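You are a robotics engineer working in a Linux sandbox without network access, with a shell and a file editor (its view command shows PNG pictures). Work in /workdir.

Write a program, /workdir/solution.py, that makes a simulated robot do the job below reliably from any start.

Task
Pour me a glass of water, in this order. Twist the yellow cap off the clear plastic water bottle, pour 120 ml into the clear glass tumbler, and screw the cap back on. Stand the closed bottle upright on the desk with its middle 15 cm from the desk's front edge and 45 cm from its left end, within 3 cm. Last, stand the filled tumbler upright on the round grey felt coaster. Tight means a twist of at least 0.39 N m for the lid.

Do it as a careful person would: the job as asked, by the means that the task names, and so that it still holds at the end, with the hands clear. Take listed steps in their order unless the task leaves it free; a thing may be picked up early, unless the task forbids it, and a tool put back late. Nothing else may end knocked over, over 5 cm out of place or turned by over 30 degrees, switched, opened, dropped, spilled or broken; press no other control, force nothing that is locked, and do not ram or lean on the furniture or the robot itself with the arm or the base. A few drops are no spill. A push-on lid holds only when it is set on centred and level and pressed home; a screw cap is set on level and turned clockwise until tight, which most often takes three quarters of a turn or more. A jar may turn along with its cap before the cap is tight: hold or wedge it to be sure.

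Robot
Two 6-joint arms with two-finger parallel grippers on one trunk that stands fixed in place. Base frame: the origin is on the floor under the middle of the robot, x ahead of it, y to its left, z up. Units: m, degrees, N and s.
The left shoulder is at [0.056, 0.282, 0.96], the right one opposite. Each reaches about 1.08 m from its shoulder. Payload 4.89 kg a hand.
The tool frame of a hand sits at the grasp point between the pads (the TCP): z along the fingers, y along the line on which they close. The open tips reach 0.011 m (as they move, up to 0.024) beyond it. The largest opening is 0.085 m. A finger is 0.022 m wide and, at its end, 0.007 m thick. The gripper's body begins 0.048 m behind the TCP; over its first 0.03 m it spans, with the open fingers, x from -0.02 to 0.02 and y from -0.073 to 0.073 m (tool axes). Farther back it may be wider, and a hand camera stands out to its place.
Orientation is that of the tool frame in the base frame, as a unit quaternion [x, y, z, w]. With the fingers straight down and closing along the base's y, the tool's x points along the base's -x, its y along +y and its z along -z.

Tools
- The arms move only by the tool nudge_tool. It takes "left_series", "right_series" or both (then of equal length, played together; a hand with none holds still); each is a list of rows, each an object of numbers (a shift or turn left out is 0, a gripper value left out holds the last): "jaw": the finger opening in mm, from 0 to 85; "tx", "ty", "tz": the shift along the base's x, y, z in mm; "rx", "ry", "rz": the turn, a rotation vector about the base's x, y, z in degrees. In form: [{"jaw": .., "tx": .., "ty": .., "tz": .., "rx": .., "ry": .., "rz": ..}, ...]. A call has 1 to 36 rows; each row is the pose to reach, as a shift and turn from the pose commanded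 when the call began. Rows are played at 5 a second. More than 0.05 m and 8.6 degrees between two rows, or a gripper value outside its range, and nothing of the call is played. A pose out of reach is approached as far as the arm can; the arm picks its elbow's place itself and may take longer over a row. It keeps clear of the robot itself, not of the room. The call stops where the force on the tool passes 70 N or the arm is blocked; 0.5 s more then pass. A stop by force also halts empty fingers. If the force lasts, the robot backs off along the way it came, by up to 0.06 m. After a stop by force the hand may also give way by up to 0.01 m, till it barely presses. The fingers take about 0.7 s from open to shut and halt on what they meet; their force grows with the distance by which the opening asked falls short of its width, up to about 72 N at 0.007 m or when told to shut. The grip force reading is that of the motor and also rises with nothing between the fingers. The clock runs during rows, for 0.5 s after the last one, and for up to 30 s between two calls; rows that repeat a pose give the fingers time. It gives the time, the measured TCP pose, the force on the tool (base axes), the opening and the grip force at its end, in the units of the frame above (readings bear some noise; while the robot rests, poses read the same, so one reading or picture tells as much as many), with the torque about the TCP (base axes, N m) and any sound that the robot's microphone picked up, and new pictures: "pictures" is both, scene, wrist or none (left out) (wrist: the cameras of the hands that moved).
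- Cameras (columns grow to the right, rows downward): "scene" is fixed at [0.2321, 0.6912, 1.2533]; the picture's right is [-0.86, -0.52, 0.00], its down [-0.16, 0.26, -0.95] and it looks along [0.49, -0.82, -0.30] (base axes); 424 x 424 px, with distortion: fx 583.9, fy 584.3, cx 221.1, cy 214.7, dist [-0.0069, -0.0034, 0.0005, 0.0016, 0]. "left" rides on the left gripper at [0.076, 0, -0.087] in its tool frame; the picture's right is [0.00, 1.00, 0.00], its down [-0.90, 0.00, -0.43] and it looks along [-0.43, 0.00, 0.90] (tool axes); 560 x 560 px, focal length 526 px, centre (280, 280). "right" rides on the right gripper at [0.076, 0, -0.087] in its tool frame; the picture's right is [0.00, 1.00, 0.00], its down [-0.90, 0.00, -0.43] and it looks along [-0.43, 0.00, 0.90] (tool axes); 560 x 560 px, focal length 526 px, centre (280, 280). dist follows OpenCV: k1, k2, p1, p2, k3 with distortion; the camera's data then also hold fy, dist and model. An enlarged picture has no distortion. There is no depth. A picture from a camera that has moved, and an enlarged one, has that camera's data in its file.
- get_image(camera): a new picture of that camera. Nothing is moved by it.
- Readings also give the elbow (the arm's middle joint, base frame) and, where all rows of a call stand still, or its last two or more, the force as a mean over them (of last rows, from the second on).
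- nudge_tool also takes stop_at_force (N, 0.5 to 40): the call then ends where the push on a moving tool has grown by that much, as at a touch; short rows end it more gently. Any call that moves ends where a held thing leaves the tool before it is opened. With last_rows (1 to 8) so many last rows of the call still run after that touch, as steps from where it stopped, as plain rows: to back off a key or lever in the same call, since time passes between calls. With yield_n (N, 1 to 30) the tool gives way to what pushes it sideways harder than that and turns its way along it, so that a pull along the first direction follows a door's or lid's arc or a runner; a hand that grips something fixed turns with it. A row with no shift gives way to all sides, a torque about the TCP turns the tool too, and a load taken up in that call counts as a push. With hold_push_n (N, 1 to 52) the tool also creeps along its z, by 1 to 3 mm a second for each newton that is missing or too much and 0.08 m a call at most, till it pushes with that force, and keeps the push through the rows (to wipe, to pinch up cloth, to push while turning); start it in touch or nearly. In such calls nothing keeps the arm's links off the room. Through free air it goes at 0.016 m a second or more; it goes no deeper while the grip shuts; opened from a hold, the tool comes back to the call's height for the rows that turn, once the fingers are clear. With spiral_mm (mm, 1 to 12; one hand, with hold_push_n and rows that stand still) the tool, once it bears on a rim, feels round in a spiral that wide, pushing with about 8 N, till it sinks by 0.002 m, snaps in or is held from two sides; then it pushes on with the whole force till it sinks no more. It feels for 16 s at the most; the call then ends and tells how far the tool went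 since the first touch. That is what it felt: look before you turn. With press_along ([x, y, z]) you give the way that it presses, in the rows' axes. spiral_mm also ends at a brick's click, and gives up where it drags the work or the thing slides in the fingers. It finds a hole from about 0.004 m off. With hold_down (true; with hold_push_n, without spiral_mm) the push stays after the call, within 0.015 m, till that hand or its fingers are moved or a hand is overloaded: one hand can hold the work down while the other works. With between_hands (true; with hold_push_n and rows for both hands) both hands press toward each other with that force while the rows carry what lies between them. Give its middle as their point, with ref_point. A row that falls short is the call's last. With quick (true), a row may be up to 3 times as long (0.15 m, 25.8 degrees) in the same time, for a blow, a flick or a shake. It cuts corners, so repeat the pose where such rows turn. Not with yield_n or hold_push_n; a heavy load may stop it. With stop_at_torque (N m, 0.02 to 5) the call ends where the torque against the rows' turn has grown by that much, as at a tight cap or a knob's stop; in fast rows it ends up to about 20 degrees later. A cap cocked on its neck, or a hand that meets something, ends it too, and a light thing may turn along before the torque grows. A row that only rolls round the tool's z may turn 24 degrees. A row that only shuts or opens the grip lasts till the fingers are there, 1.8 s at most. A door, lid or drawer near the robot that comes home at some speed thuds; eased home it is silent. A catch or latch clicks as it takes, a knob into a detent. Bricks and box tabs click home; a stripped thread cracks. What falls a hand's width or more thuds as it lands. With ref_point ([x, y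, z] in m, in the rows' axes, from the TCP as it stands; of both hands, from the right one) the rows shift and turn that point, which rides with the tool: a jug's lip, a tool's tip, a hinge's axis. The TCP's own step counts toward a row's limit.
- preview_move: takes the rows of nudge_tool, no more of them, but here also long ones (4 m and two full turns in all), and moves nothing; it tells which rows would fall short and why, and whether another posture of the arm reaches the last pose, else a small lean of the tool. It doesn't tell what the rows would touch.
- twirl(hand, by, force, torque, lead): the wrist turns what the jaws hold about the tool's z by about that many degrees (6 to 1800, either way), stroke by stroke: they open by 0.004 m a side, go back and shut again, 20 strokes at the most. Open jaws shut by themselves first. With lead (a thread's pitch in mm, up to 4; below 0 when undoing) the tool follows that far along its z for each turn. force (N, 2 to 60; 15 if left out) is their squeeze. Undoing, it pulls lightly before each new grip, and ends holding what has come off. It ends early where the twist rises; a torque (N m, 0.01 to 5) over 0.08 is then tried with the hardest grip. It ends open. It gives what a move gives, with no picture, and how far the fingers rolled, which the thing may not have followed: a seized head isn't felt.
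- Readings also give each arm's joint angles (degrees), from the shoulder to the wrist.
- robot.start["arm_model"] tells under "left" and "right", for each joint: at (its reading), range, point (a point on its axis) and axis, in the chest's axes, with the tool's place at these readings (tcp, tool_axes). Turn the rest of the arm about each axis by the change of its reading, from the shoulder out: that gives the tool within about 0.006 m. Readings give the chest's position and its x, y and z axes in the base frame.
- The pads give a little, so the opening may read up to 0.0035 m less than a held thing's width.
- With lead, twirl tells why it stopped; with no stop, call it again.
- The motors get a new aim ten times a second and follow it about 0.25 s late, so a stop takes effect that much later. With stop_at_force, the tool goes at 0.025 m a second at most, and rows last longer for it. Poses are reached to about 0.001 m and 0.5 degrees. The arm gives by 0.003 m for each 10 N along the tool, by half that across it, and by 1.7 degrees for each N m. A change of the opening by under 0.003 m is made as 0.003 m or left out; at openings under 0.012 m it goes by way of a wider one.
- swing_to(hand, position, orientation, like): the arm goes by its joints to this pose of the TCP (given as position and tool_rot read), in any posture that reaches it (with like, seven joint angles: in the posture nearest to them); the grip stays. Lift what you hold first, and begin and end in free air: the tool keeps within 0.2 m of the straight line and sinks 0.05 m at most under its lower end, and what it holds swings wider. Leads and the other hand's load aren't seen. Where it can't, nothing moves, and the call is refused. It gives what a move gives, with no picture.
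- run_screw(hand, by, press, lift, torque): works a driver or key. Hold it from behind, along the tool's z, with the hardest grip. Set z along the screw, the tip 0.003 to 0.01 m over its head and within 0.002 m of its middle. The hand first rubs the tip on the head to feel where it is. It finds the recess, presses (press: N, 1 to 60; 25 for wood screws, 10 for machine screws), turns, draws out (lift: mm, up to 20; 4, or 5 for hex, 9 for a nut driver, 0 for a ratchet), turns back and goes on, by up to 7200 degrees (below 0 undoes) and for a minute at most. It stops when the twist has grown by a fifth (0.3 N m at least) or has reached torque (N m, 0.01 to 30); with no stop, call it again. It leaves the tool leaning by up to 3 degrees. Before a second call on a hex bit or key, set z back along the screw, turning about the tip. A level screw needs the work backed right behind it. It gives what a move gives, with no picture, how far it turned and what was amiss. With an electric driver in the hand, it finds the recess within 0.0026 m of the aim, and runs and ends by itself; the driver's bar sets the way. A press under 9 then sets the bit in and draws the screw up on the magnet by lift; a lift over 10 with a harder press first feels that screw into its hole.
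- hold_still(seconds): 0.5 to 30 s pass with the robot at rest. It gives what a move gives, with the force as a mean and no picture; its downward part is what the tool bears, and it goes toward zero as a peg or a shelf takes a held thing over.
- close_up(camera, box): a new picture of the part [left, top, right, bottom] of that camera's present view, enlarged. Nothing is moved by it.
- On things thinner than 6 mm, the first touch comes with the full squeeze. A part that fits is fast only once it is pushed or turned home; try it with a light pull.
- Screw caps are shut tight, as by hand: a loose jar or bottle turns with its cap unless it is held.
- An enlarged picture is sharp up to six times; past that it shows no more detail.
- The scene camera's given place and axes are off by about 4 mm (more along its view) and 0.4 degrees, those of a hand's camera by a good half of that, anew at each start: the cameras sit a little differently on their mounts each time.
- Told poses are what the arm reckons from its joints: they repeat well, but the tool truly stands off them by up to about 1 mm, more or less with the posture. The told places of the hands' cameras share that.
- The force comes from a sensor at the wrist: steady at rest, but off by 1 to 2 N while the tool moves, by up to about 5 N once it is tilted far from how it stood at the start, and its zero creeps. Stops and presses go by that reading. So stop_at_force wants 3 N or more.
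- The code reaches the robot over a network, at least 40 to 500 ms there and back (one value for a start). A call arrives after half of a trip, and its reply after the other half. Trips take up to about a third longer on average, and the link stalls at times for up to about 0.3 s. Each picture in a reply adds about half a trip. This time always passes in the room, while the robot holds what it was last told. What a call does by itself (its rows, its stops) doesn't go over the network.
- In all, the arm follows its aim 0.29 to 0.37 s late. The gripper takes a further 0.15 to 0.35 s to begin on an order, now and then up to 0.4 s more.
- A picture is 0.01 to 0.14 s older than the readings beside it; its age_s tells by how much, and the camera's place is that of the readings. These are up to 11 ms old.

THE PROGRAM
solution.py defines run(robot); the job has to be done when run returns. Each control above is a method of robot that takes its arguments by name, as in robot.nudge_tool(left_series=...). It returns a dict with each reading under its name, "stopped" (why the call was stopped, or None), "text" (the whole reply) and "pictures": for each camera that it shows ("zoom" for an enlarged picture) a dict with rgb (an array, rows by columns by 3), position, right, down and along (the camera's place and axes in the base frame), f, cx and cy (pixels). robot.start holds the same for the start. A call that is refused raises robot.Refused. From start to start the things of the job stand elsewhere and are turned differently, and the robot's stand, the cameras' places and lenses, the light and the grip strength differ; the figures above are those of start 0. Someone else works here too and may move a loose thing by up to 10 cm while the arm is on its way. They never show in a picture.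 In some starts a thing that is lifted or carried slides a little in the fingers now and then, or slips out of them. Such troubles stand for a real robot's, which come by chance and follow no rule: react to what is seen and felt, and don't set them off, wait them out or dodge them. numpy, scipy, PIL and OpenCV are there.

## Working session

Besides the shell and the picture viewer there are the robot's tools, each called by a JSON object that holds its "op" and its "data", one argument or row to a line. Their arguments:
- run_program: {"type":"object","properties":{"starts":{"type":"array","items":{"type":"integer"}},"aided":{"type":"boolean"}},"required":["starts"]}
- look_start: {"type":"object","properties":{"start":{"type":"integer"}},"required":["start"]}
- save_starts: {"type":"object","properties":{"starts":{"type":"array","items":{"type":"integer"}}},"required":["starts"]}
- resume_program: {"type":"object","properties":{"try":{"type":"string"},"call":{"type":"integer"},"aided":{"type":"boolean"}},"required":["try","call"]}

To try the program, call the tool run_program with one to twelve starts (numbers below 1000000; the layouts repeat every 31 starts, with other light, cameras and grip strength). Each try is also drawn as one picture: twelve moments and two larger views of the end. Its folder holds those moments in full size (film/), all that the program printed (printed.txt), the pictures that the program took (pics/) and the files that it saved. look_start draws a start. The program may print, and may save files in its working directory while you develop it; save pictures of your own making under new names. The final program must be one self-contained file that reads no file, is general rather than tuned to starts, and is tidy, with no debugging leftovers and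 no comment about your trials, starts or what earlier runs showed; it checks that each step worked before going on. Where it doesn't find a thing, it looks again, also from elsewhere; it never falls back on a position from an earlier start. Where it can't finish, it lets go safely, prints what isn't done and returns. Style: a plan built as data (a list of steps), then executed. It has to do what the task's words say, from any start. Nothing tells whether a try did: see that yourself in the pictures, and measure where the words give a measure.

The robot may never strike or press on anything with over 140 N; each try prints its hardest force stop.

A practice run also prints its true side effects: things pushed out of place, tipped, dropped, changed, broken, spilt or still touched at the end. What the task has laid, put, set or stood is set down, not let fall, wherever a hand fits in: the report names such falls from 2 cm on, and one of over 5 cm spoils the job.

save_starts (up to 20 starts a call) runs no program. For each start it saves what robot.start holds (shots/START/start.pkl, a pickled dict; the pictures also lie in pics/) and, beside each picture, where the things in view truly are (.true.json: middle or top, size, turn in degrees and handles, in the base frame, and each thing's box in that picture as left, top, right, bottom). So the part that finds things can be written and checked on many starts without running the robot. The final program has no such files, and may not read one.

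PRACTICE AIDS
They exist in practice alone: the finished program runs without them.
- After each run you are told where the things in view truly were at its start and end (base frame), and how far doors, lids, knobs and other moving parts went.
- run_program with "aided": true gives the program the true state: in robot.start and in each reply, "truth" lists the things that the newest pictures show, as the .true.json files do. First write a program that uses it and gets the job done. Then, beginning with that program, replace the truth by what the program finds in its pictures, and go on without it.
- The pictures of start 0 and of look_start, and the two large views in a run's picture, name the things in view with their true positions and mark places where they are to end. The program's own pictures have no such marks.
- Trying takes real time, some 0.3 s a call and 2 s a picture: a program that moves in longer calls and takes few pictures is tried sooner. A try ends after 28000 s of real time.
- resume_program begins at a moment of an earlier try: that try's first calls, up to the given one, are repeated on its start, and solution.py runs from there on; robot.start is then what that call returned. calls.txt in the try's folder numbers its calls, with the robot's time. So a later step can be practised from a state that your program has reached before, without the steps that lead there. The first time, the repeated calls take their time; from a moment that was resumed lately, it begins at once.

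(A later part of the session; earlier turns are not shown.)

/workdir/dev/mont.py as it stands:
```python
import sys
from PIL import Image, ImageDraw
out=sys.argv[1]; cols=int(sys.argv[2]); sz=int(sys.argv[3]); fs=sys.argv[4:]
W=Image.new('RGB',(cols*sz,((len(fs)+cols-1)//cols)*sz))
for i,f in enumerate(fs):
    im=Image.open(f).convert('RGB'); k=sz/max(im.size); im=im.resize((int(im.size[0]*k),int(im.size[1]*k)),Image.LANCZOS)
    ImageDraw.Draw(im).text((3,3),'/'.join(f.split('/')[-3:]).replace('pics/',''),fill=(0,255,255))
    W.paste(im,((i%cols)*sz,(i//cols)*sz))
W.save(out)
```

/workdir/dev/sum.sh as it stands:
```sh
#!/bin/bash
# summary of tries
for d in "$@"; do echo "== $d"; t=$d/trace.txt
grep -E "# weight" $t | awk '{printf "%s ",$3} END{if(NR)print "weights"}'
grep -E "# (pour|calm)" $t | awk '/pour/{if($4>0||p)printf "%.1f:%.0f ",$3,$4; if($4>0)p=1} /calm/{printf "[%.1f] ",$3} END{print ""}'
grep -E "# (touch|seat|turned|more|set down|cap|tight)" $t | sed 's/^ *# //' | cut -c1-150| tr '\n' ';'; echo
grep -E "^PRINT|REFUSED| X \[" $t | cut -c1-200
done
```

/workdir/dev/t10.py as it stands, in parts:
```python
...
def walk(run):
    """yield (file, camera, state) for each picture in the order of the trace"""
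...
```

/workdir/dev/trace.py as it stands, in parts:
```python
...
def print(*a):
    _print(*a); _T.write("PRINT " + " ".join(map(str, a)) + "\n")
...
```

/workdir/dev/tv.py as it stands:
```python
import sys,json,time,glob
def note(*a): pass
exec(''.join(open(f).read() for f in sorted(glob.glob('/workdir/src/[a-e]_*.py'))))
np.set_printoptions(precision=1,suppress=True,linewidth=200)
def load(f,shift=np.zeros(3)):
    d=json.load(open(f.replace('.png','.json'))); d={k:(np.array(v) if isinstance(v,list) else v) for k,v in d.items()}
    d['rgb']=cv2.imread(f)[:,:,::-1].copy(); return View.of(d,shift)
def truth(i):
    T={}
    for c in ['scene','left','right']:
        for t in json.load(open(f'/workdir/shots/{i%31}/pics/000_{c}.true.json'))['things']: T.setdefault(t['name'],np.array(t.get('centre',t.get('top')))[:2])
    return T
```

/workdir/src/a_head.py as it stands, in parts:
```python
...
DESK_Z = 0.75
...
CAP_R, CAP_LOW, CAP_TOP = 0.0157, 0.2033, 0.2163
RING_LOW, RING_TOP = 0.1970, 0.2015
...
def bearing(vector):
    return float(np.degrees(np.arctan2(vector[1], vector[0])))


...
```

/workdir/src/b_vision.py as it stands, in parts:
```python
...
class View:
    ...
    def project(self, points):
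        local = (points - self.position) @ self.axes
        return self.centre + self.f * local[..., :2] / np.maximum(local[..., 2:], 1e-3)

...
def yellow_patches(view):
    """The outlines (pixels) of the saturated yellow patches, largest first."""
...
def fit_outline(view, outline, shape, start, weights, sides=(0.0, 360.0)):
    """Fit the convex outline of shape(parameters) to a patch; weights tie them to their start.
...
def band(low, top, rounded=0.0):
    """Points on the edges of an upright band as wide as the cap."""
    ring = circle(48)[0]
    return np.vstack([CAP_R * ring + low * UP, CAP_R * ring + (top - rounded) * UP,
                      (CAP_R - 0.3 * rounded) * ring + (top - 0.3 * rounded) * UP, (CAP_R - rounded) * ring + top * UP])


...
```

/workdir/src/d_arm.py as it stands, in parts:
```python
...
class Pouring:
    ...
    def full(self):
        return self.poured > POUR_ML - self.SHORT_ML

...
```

```bash
cd /workdir; dev/sum.sh runs/015_start* | grep -v PRINT; echo; awk '/The tumbler holds/{p=1} p' runs/015_start14/trace.txt | tail -75 | grep -v "# glass" | cut -c1-215
```

```text
== runs/015_start10
71.0:12 71.7:13 72.4:22 73.1:21 73.8:25 74.5:33 75.2:34 75.9:39 76.6:50 76.6:51 77.3:57 78.0:58 78.6:66 79.3:75 79.3:79 80.0:85 80.6:91 80.6:98 80.6:105 80.6:107 80.6:108 80.9:119 [112.8] 79.9:113 80.2:113 80.5:122 [113.8] 79.5:114 79.9:114 80.2:114 80.5:113 80.8:124 [115.4] 79.8:115 80.1:115 80.4:115 80.7:115 81.0:125 [117.2] 
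set down 0.0009;set down 0.0004;cap slid -0.0000;set down 0.0003;cap slid 0.0080;touch -0.0002;tight 276.8199 (0.0000 0.2500 0.4400 0.5200 0.6300) 0.2139;set down 0.0006;set down 0.0216;set down -0.0001;
== runs/015_start11
83.0:14 83.7:23 84.4:32 85.1:46 85.8:61 85.8:73 85.8:79 86.5:85 87.0:96 87.0:103 87.0:111 87.0:114 87.0:115 87.4:118 87.7:123 [121.2] 
set down 0.0002;set down 0.0009;cap slid -0.0008;set down 0.0014;cap slid -0.0010;touch -0.0004;tight 274.8075 (0.0000 0.3600 0.4800 0.5700) 0.2226;set down 0.0013;set down 0.0009;
== runs/015_start14
80.0:60 80.0:17 80.0:25 80.7:31 81.4:36 82.1:46 82.1:58 82.1:63 82.1:68 82.8:71 83.5:79 84.1:88 84.1:95 84.1:103 84.1:107 84.1:117 84.1:114 84.1:116 84.5:118 84.8:119 85.1:122 85.4:134 [130.2] 
set down 0.0044;cap slid 0.0004;set down 0.0137;cap slid 0.0106;touch -0.0003;tight 274.8075 (0.0000 0.3500 0.5200 0.5900) 0.2115;set down 0.0000;set down 0.0205;set down 0.0130;set down -0.0005;
== runs/015_start15
78.5:14 79.2:20 79.2:30 79.9:33 80.6:41 81.3:51 81.3:58 81.3:65 82.0:73 82.7:79 83.3:89 83.3:96 83.3:102 83.3:108 83.3:113 83.3:109 83.7:118 84.0:123 [117.6] 
set down 0.0002;set down 0.0159;cap slid -0.0006;set down 0.0002;cap slid 0.0064;touch 0.0002;tight 273.8199 (0.0000 0.1300 0.4900 0.5800) 0.2160;set down 0.0002;set down 0.0001;
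== runs/015_start16
84.5:24 84.5:40 84.5:49 84.5:56 85.2:58 85.9:69 86.6:80 86.6:91 86.6:99 86.6:101 87.0:104 87.4:109 87.4:117 87.4:121 [118.7] 
set down 0.0002;set down 0.0008;cap slid -0.0003;set down 0.0010;cap slid -0.0004;touch -0.0001;tight 274.8075 (0.0000 0.3000 0.4800 0.5900) 0.2223;set down 0.0009;set down 0.0002;
== runs/015_start17
83.0:22 83.0:36 83.0:46 83.0:52 83.0:56 83.7:59 84.4:66 85.1:77 85.1:86 85.1:93 85.1:97 85.1:103 85.1:102 85.5:103 85.9:106 86.2:113 86.2:120 [120.4] 
set down -0.0001;set down -0.0000;set down 0.0008;cap slid -0.0002;set down 0.0012;cap slid 0.0135;touch 0.0009;tight 273.8199 (0.0000 0.2800 0.4900 0.5700) 0.2096;set down 0.0003;set down -0.0000;
== runs/015_start18
75.5:16 76.2:28 76.2:31 76.9:34 77.6:39 78.3:47 79.0:55 79.7:67 80.4:72 81.1:85 81.7:94 81.7:106 81.7:114 81.7:115 81.7:118 82.0:122 82.3:122 82.6:129 [129.2] 
set down 0.0004;set down -0.0007;cap slid 0.0005;set down -0.0003;cap slid 0.0004;touch 0.0012;tight 276.8199 (0.0000 0.3600 0.4800 0.5300 0.6100) 0.2227;set down -0.0003;set down -0.0006;
== runs/015_start19
78.5:14 79.2:21 79.2:29 79.9:37 80.6:46 81.3:55 82.0:67 82.0:77 82.0:87 82.0:88 82.5:88 83.1:92 83.6:104 83.6:111 83.6:118 83.6:121 83.6:120 83.9:131 [121.4] 
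set down 0.0142;set down 0.0002;cap slid -0.0005;set down 0.0003;cap slid -0.0003;touch -0.0006;tight 275.8323 (0.0000 0.3300 0.4800 0.5400 0.6100) 0.2218;set down 0.0002;set down 0.0005;
== runs/015_start25
83.0:15 83.0:21 83.0:30 83.0:34 83.7:40 84.4:44 85.1:55 85.1:67 85.1:73 85.1:78 85.8:82 86.4:88 87.0:98 87.0:109 87.0:116 [116.2] 86.0:125 [115.7] 85.0:116 85.3:115 85.6:116 85.9:116 86.2:126 [116.0] 85.2:116 85.5:116 85.8:116 86.2:116 86.5:127 [116.8] 
set down 0.0205;set down 0.0009;cap slid 0.0004;set down 0.0012;
== runs/015_start27
78.5:14 79.2:23 79.9:33 80.6:45 81.3:60 81.3:67 82.0:76 82.7:84 83.3:96 83.3:107 83.3:109 83.3:113 83.6:119 83.6:125 [122.4] 
set down 0.0009;set down 0.0162;cap slid -0.0012;set down 0.0003;cap slid 0.0081;touch -0.0013;tight 275.7950 (0.0000 0.3600 0.4900 0.5700) 0.2127;set down 0.0002;set down 0.0008;
== runs/015_start30
81.5:18 82.2:33 82.2:47 82.2:53 82.9:57 83.6:69 84.3:80 84.9:95 84.9:106 84.9:115 84.9:118 84.9:117 85.3:121 85.6:120 85.9:127 [128.9] 
set down 0.0004;set down 0.0000;cap slid 0.0003;set down 0.0003;cap slid 0.0002;touch 0.0009;tight 279.8199 (0.0000 0.3500 0.4300 0.5400 0.5400 0.5900) 0.2231;set down 0.0010;set down 0.0008;
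== runs/015_start9
77.0:17 77.7:27 77.7:34 78.4:37 79.1:45 79.8:53 80.5:62 81.2:73 81.2:81 81.2:87 81.7:92 82.3:100 82.3:108 82.3:111 82.3:115 82.6:122 [115.3] 81.6:115 81.9:115 82.2:115 82.5:128 [119.0] 
set down -0.0000;set down 0.0001;cap slid -0.0008;set down 0.0002;cap slid -0.0009;touch -0.0006;tight 274.8075 (0.0000 0.3800 0.5300 0.6100) 0.2225;set down 0.0007;set down 0.0011;

178 t=236.8 [1758] nudge  r n=4  p=[0.8185, -0.131, 0.8192] j6=-8.4 w=0.0853 F=[0.9, 0.7, -3.1] M=[0.01, -0.25, -0.05]
179 t=None [1759] get_i {'camera': 'right'}
   # found tumbler (0.8875 -0.1045)
180 t=240.8 [1769] nudge {'stop_at_force': 6.0} r n=15  p=[0.8879, -0.1049, 0.8162] j6=-7.8 w=0.0853 F=[1.0, 1.6, -3.1] M=[-0.07, -0.27, -0.15]
181 t=243.0 [1774] nudge  r n=2 69.7 p=[0.8876, -0.1048, 0.8164] j6=-7.8 w=0.0781 F=[-0.2, 1.8, -2.5] M=[-0.07, -0.19, -0.17]
182 t=244.3 [1780] nudge  r n=3  p=[0.8876, -0.1052, 0.8355] j6=-7.2 w=0.0781 F=[0.8, -0.3, -7.6] M=[0.13, -0.3, 0.01]
183 t=246.1 [1789] nudge  r n=5  p=[0.8404, -0.1302, 0.8365] j6=-7.8 w=0.079 F=[2.4, 1.9, -4.8] M=[0.17, -0.26, -0.12]
   # load 1.7000
184 t=247.5 [1794] nudge  r n=3  p=[0.8087, -0.147, 0.8365] j6=-8.2 w=0.079 F=[2.4, 2.6, -3.3] M=[0.13, -0.19, -0.16]
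   # load 0.2000
PRINT The tumbler has slid in the fingers; gripping it anew.
185 t=248.6 [1796] nudge {'stop_at_force': 3.0} r n=11  p=[0.8084, -0.1473, 0.8365] j6=-8.4 w=0.079 F=[2.0, 0.9, -2.0] M=[0.04, -0.15, -0.1] STOP stopped in row 2 (right hand): the force on the tool changed by as mu
186 t=249.6 [1799] nudge {'stop_at_force': 3.0} r n=11  p=[0.8086, -0.147, 0.8365] j6=-8.7 w=0.079 F=[2.3, 0.6, -1.1] M=[0.09, -0.1, -0.06] STOP stopped in row 2 (right hand): the force on the tool changed by as muc
   # set down 0.0205
187 t=251.2 [1803] nudge  r n=2 85.0 p=[0.8083, -0.1475, 0.8363] j6=-9.0 w=0.0853 F=[2.8, 0.9, -2.6] M=[-0.11, -0.07, -0.13]
188 t=253.2 [1809] nudge {'stop_at_force': 6.0} r n=6  p=[0.8082, -0.1474, 0.8166] j6=-8.3 w=0.0853 F=[0.6, 1.1, -2.5] M=[-0.06, -0.22, -0.12]
189 t=255.4 [1816] nudge  r n=2 69.7 p=[0.8081, -0.1476, 0.8171] j6=-8.4 w=0.0781 F=[1.0, 1.3, 0.4] M=[-0.13, -0.17, -0.15]
190 t=257.4 [1824] nudge  r n=3  p=[0.8088, -0.1472, 0.835] j6=-8.4 w=0.079 F=[0.7, 1.2, -7.7] M=[-0.01, -0.33, -0.12]
191 t=258.8 [1829] nudge  r n=3  p=[0.776, -0.1651, 0.8363] j6=-8.8 w=0.079 F=[1.5, 0.3, -7.4] M=[0.05, -0.21, -0.02]
   # load 4.9000
192 t=260.0 [1833] nudge  r n=2  p=[0.761, -0.1728, 0.836] j6=-9.3 w=0.079 F=[0.6, 1.9, -7.2] M=[-0.1, -0.3, -0.19]
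   # load 4.7000
193 t=261.2 [1836] nudge {'stop_at_force': 3.0} r n=9  p=[0.7616, -0.1726, 0.834] j6=-9.1 w=0.079 F=[1.3, 1.2, -6.5] M=[-0.04, -0.24, -0.08] STOP stopped in row 3 (right hand): the force on the tool changed by as mu
194 t=262.3 [1840] nudge {'stop_at_force': 3.0} r n=9  p=[0.7616, -0.1727, 0.834] j6=-9.1 w=0.079 F=[1.1, 1.6, -6.2] M=[-0.04, -0.27, -0.12] STOP stopped in row 3 (right hand): the force on the tool changed by as mu
   # set down 0.0130
   # plan ()
195 t=264.1 [1845] nudge  r n=2 85.0 p=[0.7616, -0.1727, 0.834] j6=-9.1 w=0.0853 F=[0.8, 1.2, -3.0] M=[-0.05, -0.26, -0.12]
196 t=266.2 [1851] nudge  r n=7  p=[0.6664, -0.2059, 0.9003] j6=-12.6 w=0.0853 F=[0.6, 0.8, -2.4] M=[-0.04, -0.17, -0.09]
197 t=None [1853] get_i {'camera': 'right'}
      T tumbler [0.766, -0.171, 0.796] tilt 0 yaw -141.0 z [0.75, 0.842]
      T grey felt coaster [0.697, -0.213, 0.752] tilt 0 yaw -168.0 z [0.75, 0.755]
   # found coaster (0.6930 -0.2130)
   # found tumbler (0.7635 -0.1720)
198 t=268.6 [1858] nudge  r n=7  p=[0.6391, -0.2157, 1.0598] j6=-13.6 w=0.0853 F=[0.3, -1.5, -0.7] M=[0.2, -0.01, 0.04]
199 t=270.8 [1863] nudge  r n=7  p=[0.5005, -0.3298, 1.1497] j6=-5.7 w=0.0853 F=[1.6, -1.6, -0.3] M=[0.23, 0.23, 0.0]
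   # plan ((r:tumbler (((0.7635 -0.1720) 19.4187) ((0.6930 -0.2130) 18.1085))))
200 t=272.9 [1868] nudge  r n=7  p=[0.6413, -0.2153, 1.0599] j6=-13.9 w=0.0853 F=[0.3, 0.0, -0.4] M=[-0.02, 0.0, 0.0]
201 t=None [1870] get_i {'camera': 'right'}
   # found tumbler (0.7615 -0.1720)
202 t=275.1 [1875] nudge  r n=6  p=[0.6665, -0.2052, 0.901] j6=-12.0 w=0.0853 F=[0.9, 0.3, -1.0] M=[-0.03, -0.03, -0.02]
203 t=None [1877] get_i {'camera': 'right'}
   # found tumbler (0.7630 -0.1720)
204 t=276.9 [1880] nudge  r n=4  p=[0.6922, -0.1971, 0.8196] j6=-10.7 w=0.0853 F=[1.5, 0.8, -3.2] M=[-0.01, -0.21, -0.05]
205 t=None [1881] get_i {'camera': 'right'}
   # found tumbler (0.7635 -0.1715)
206 t=281.1 [1890] nudge {'stop_at_force': 6.0} r n=16  p=[0.7641, -0.1714, 0.8153] j6=-9.2 w=0.0853 F=[0.2, 0.6, -2.2] M=[-0.01, -0.25, -0.06]
207 t=283.5 [1896] nudge  r n=2 69.7 p=[0.764, -0.1715, 0.8154] j6=-9.3 w=0.0775 F=[0.5, 0.5, -2.0] M=[-0.02, -0.24, -0.06]
208 t=284.9 [1899] nudge  r n=3  p=[0.7643, -0.1715, 0.8352] j6=-9.2 w=0.0775 F=[1.3, 0.8, -6.8] M=[0.0, -0.2, -0.08]
209 t=286.1 [1902] nudge  r n=2  p=[0.7644, -0.1715, 0.8354] j6=-9.2 w=0.0775 F=[1.3, 1.2, -7.1] M=[-0.03, -0.23, -0.11]
   # load 4.9000
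210 t=287.4 [1907] nudge  r n=3  p=[0.7352, -0.1882, 0.8359] j6=-9.5 w=0.0775 F=[1.7, 1.7, -6.7] M=[-0.08, -0.15, -0.14]
   # load 4.5000
211 t=288.8 [1910] nudge  r n=3  p=[0.7073, -0.2047, 0.8354] j6=-10.5 w=0.0775 F=[2.2, 0.9, -6.5] M=[-0.02, -0.08, -0.03]
   # load 4.3000
212 t=289.9 [1913] nudge  r n=2  p=[0.6925, -0.2127, 0.8358] j6=-10.6 w=0.0775 F=[1.6, 0.7, -6.3] M=[-0.01, -0.11, -0.04]
   # load 4.1000
213 t=292.0 [1919] nudge {'stop_at_force': 3.0} r n=9  p=[0.693, -0.2129, 0.8205] j6=-10.6 w=0.0775 F=[0.9, 1.2, -4.7] M=[-0.08, -0.21, -0.14] STOP stopped in row 7 (right hand): the force on the tool changed by as 
   # set down -0.0005
   # plan ()
214 t=293.6 [1922] nudge  r n=2 85.0 p=[0.693, -0.213, 0.8204] j6=-10.6 w=0.0853 F=[0.6, 1.6, -2.5] M=[-0.09, -0.24, -0.15]
215 t=295.7 [1926] nudge  r n=7  p=[0.5974, -0.244, 0.9] j6=-15.2 w=0.0853 F=[1.6, 0.8, -2.5] M=[-0.02, -0.07, -0.05]
216 t=None [1927] get_i {'camera': 'right'}
      T tumbler [0.695, -0.213, 0.801] tilt 0 yaw -143.0 z [0.755, 0.847]
      T grey felt coaster [0.697, -0.212, 0.752] tilt 0 yaw -168.0 z [0.75, 0.755]
   # found coaster (0.6920 -0.2140)
   # found tumbler (0.6925 -0.2135)
217 t=298.1 [1932] nudge  r n=7  p=[0.569, -0.2532, 1.0602] j6=-16.1 w=0.0853 F=[0.7, -1.1, -1.8] M=[0.17, 0.02, 0.04]
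218 t=300.1 [1935] nudge  r n=6  p=[0.5005, -0.33, 1.1495] j6=-5.6 w=0.0853 F=[1.5, -1.2, -0.6] M=[0.17, 0.21, 0.0]
PRINT Done.
```

```bash
cd /workdir; awk '/The tumbler holds/{p=1} p' runs/015_start25/trace.txt | head -32 | grep -v "# glass" | cut -c1-215; grep "# neck" runs/015_start25/trace.txt
```

```text
PRINT The tumbler holds 117 ml.
183 t=221.0 [1737] nudge  l n=10  p=[0.7343, 0.0596, 0.8651] j6=0.1 w=0.0616 F=[1.7, -0.2, -3.3] M=[-0.03, -0.02, -0.15]
   # load 2.9000
184 t=223.7 [1745] nudge {'stop_at_force': 3.0} l n=13  p=[0.7338, 0.0601, 0.8412] j6=0.1 w=0.0616 F=[1.8, 0.1, -3.1] M=[-0.01, 0.03, -0.19] STOP stopped in row 11 (left hand): the force on the tool changed by as mu
185 t=224.8 [1749] nudge {'stop_at_force': 3.0} l n=5  p=[0.7339, 0.0603, 0.8412] j6=0.0 w=0.0616 F=[1.5, -0.2, -3.3] M=[-0.04, -0.01, -0.14] STOP stopped in row 3 (left hand): the force on the tool changed by as mu
   # set down 0.0012
   # plan ()
186 t=226.5 [1755] nudge  l n=2 85.0 p=[0.7339, 0.0603, 0.8413] j6=0.0 w=0.0848 F=[2.2, -0.1, 0.2] M=[0.0, 0.1, -0.19]
187 t=228.9 [1763] nudge  l n=2 55.7 p=[0.7337, 0.0603, 0.8413] j6=0.0 w=0.0616 F=[1.9, 0.1, 0.3] M=[0.04, 0.09, -0.2]
188 t=230.9 [1769] nudge  r n=6  p=[0.7761, -0.2202, 1.0601] j6=38.3 w=0.0308 F=[0.4, 2.6, 2.9] M=[-0.57, 0.2, -0.09]
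189 t=235.0 [1785] nudge  r n=17  p=[0.7509, 0.0242, 1.0597] j6=87.2 w=0.0308 F=[0.1, 0.6, 0.0] M=[-0.09, 0.02, 0.0]
190 t=236.3 [1789] nudge  r n=3  p=[0.7508, 0.0244, 1.0601] j6=87.3 w=0.0308 F=[0.1, 0.8, 0.5] M=[-0.13, 0.03, 0.0]
191 t=237.5 [1793] nudge  r n=2  p=[0.7514, 0.0239, 1.0348] j6=87.2 w=0.0308 F=[-0.3, 1.0, 0.4] M=[-0.16, -0.02, 0.01]
192 t=None [1795] get_i {'camera': 'right'}
      T water bottle [0.732, 0.061, 0.856] tilt 0 yaw -100.0 z [0.75, 0.963]
      T lid [0.751, 0.024, 1.035] tilt 0 yaw -14.0 z [1.028, 1.041]
193 t=239.6 [1802] nudge  r n=6  p=[0.7513, 0.0241, 1.0345] j6=-12.7 w=0.0308 F=[0.4, 0.8, 0.2] M=[-0.13, 0.07, 0.01]
194 t=241.4 [1808] nudge  r n=5  p=[0.7512, 0.0241, 1.0352] j6=-92.9 w=0.0308 F=[0.2, 0.8, 0.0] M=[-0.13, 0.05, 0.0]
195 t=242.9 [1814] nudge  r n=4  p=[0.7168, 0.0959, 1.0348] j6=-87.3 w=0.0308 F=[0.1, 0.2, -0.2] M=[-0.04, 0.02, 0.0]
196 t=None [1816] get_i {'camera': 'right'}
      T lid [0.717, 0.096, 1.035] tilt 0 yaw 166.0 z [1.028, 1.041]
   # neck ((0.7316 0.0618) None)
PRINT Could not screw the cap back on: the bottle's neck was not found.
197 t=244.5 [1821] nudge  l n=2 85.0 p=[0.7338, 0.0602, 0.8413] j6=0.0 w=0.0848 F=[2.0, -0.2, -0.2] M=[-0.01, 0.05, -0.17]
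198 t=247.9 [1832] nudge  l n=13  p=[0.5837, 0.1402, 1.0599] j6=-5.8 w=0.0848 F=[1.5, -0.3, -0.6] M=[-0.02, 0.01, -0.14]
199 t=250.0 [1838] nudge  l n=7  p=[0.5001, 0.3293, 1.15] j6=-10.0 w=0.0848 F=[1.2, 0.8, -0.7] M=[-0.05, 0.0, -0.13]
200 t=251.1 [1842] nudge  r n=2  p=[0.7166, 0.0961, 1.0601] j6=-87.3 w=0.0308 F=[0.5, 0.5, -0.5] M=[-0.08, 0.08, 0.0]
201 t=255.5 [1857] nudge  r n=18  p=[0.5, -0.3305, 1.15] j6=-5.5 w=0.0308 F=[0.1, 1.2, 0.2] M=[-0.18, 0.03, 0.0]
202 t=257.6 [1864] nudge  l n=7  p=[0.5201, 0.1202, 1.15] j6=16.2 w=0.0848 F=[0.6, 1.0, -0.7] M=[-0.07, -0.02, -0.14]
203 t=None [1866] get_i {'camera': 'left'}
      T lid [0.5, -0.33, 1.155] tilt 0 yaw 49.0 z [1.149, 1.162]
204 t=260.1 [1873] nudge  l n=8  p=[0.5194, 0.3798, 1.1502] j6=-12.0 w=0.0848 F=[1.1, 0.3, -1.1] M=[-0.03, -0.03, -0.09]
   # neck ((0.7327 0.0590) (0.7317 0.0612))
   # neck ((0.7316 0.0618) None)
   # neck ((0.7316 0.0612) None)
   # neck ((0.7318 0.0613) None)
   # neck ((0.7319 0.0609) None)
```

```bash
cd /workdir; python3 dev/mont.py pics/m1.png 2 560 runs/015_start25/pics/192_right.png runs/015_start25/pics/196_right.png
```

```text
Traceback (most recent call last):
  File "/workdir/dev/mont.py", line 6, in <module>
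    im=Image.open(f).convert('RGB'); k=sz/max(im.size); im=im.resize((int(im.size[0]*k),int(im.size[1]*k)),Image.LANCZOS)
       ~~~~~~~~~~^^^
FileNotFoundError: [Errno 2] No such file or directory: 'runs/015_start25/pics/192_right.png'
```

View /workdir/pics/m1.png

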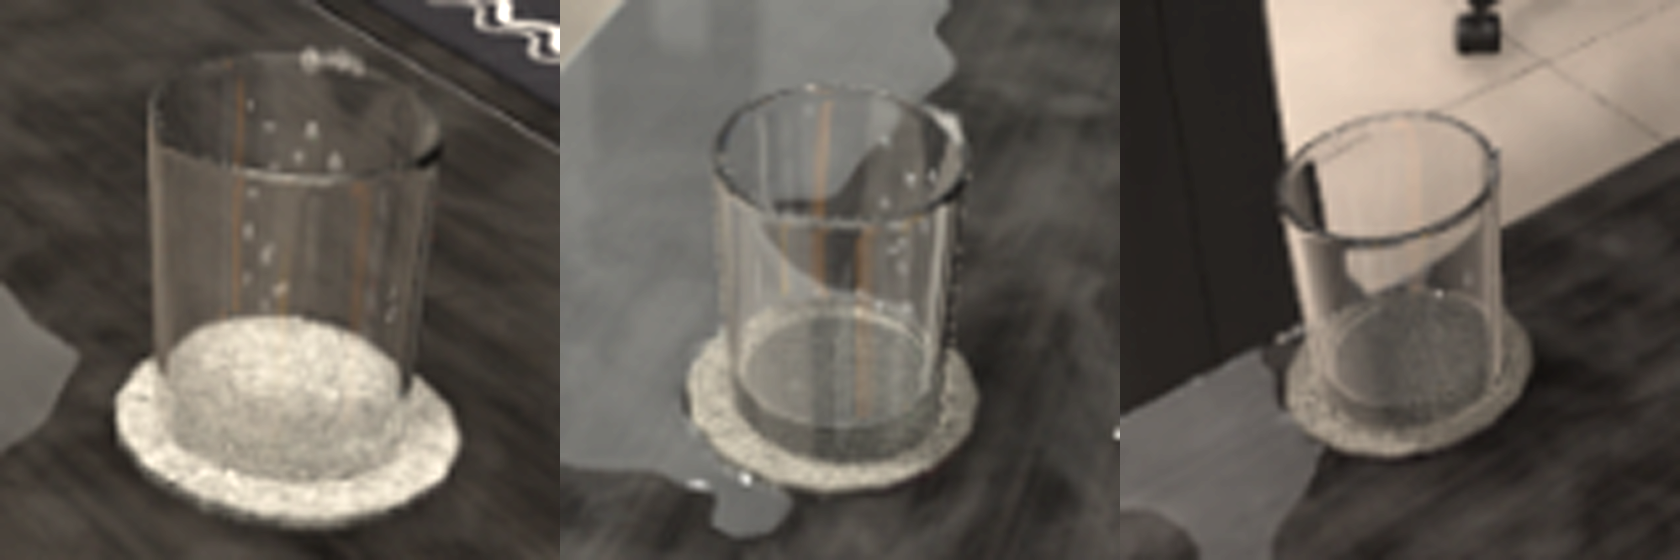

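```bash
cd /workdir; ls runs/015_start25/pics | grep right.png | tail -22 | tr '\n' ' '; grep -n "get_image" runs/015_start25/calls.txt | tail -30 | head -12
```

```text
035_right.png 037_right.png 040_right.png 076_right.png 081_right.png 096_right.png 103_right.png 104_right.png 223_right.png 227_right.png 241_right.png 243_right.png 260_right.png 264_right.png 277_right.png 279_right.png 296_right.png 300_right.png 313_right.png 315_right.png 331_right.png 336_right.png 82:82 141.7 s get_image
192:192 237.5 s get_image
196:196 242.9 s get_image
203:203 257.7 s get_image
205:205 260.1 s get_image
208:208 264.1 s get_image
210:210 266.5 s get_image
213:213 272.9 s get_image
215:215 275.0 s get_image
217:217 276.4 s get_image
225:225 292.7 s get_image
229:229 297.8 s get_image
```

```bash
cd /workdir; python3 dev/mont.py pics/m1.png 2 560 runs/015_start25/pics/223_right.png runs/015_start25/pics/227_right.png
```

```text
(no output)
```

View /workdir/pics/m1.png

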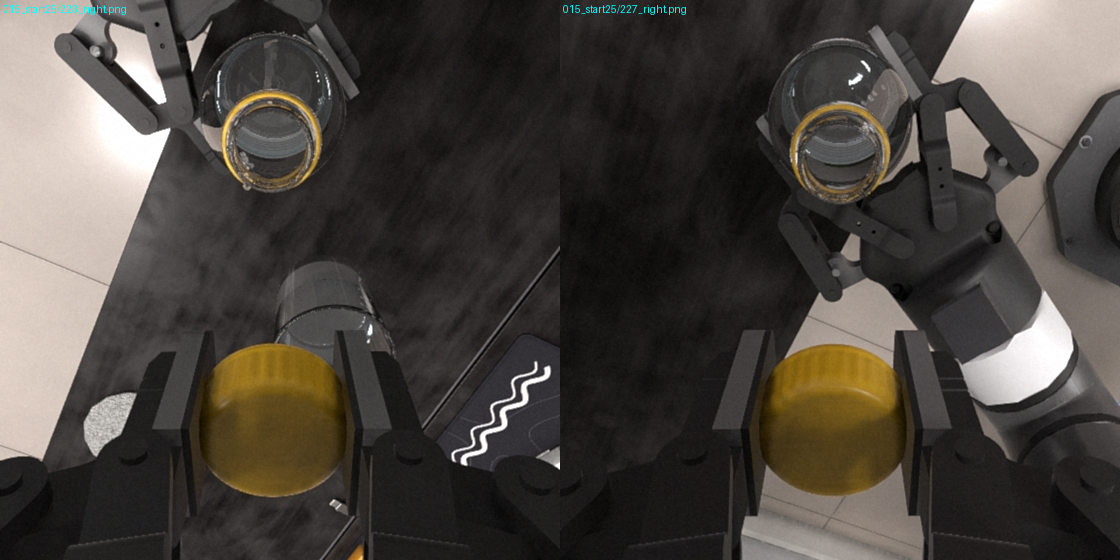

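```bash
cd /workdir/dev; cat t10.py | head -40; grep -h -B1 "# calm" ../runs/01[45]*/trace.txt | grep level | awk '{printf "%s ",$3}'
```

```text
from tv import *
import re
vec=lambda s:np.array([float(x) for x in s.replace(',',' ').split()])
def walk(run):
    """yield (file, camera, state) for each picture in the order of the trace"""
    fs=sorted(f for f in glob.glob(f'/workdir/runs/{run}/pics/*.png') if '/000_' not in f)
    L=open(f'/workdir/runs/{run}/trace.txt').read().split('\n'); st={'shift':{}}; k=0
    for m in re.finditer(r'# shift (\w+) \((.*?)\)','\n'.join(L)): st['shift'][m[1]]=vec(m[2])
    for i,l in enumerate(L):
        m=re.search(r' ([lr]) n=.*p=\[(.*?)\] j6=(\S+) w=(\S+)',l)
        if m: st[m[1]]=vec(m[2]); st[m[1]+'w']=float(m[4]); st[m[1]+'j']=float(m[3])
        if re.match(r'\d+ t=None',l):
            j=i+1
            while L[j].startswith('      T'):
                m=re.match(r' +T (.*?) \[(.*?)\] tilt (\S+)',L[j]); st[m[1]]=vec(m[2]); j+=1
            cam='left' if 'left' in l else 'right'
            yield fs[k],cam,st; k+=1
if __name__=='__main__':
  for run in sys.argv[1:]:
    out=[]
    for f,cam,st in walk(run):
        if cam=='right' and 'zoom' not in f:
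            v=load(f).in_tool(st['shift']['right']); s=cap_slide(v)
            if st['rw']<0.034: out.append(f"{17.7-np.linalg.norm(st['lid']-st['r'])*1000:.1f}/{np.nan if s is None else s*1000:.1f}")
            elif s is not None: out.append(f'FALSE {f[-13:]} {s:.4f}')
    print(run,'  '.join(out))
0.1307 0.1750 0.1803 0.1719 0.1757 0.1741 0.1788 0.1759 0.1529 0.2318 0.1830 0.1851 0.1826 0.1686 0.1694 0.7481 0.1282 0.1391 0.1256 0.1653 0.1782 0.1577 0.1553 
```

```bash
cd /workdir/dev; cat > t15.py <<'E'
from t10 import *
def half(view,points,area,w):
    found=[]; middle=points.mean(0)
    for outline in yellow_patches(view):
        low,high=outline.min(0),outline.max(0)
        if low.min()<2 or high.max()>len(view.rgb)-2: continue
        ray=view.ray((low+high)/2)
        start=view.position+ray*2*CAP_R*view.f/max(high[0]-low[0],1.0)-middle
        if abs(start[2]-DESK_Z)>0.08: continue
        start[2]=DESK_Z
        bare=bearing(view.project(start)-view.project(start+middle))
        foot,misfit=fit_outline(view,outline,lambda p:points+p,start,np.array([0,0,3000.]),(bare-w,bare+w))
        if area[0]<foot[0]<area[1] and area[2]<foot[1]<area[3] and misfit<0.0011 and abs(foot[2]-DESK_Z)<0.008: found.append((misfit,foot))
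    return min(found,key=lambda i:i[0]) if found else None
res={w:[] for w in (180,110,95)}
for run in sorted(glob.glob('/workdir/runs/01[1245]_*')):
    run=run.split('/')[-1]; pend={w:[] for w in res}
    for f,cam,st in walk(run):
        if cam=='right' and 'zoom' not in f and abs(st['r'][2]-1.035)<0.002 and st['rw']<0.034:
            v=load(f,st['shift']['right']); t=st['water bottle']; area=(t[0]-.03,t[0]+.03,t[1]-.03,t[1]+.03)
            for w in res:
                r=half(v,band(RING_LOW,RING_TOP),area,w)
                pend[w].append(np.r_[r[1][:2]-t[:2],r[0]]*1000 if r else np.full(3,np.nan))
                if len(pend[w])==2: a,b=pend[w]; res[w].append(np.r_[(a+b)[:2]/2,np.linalg.norm((a-b)[:2]),max(a[2],b[2])]); pend[w]=[]
np.set_printoptions(precision=2)
for w,r in res.items():
    r=np.array(r); print(w,len(r),'fail',np.isnan(r[:,0]).sum(),'mean',np.nanmean(r,0),'sd',np.nanstd(r,0),'max',np.nanmax(np.abs(r),0))
E
python3 t15.py
```

```text
180 27 fail 4 mean [ 0.01 -0.2   2.89  0.65] sd [0.43 0.53 0.56 0.17] max [0.89 1.14 4.02 0.94]
110 27 fail 0 mean [-0.02 -0.18  2.61  0.2 ] sd [0.41 0.5  0.53 0.03] max [0.88 1.16 3.68 0.25]
95 27 fail 0 mean [-0.02 -0.18  2.61  0.21] sd [0.41 0.5  0.53 0.03] max [0.88 1.16 3.68 0.26]
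```

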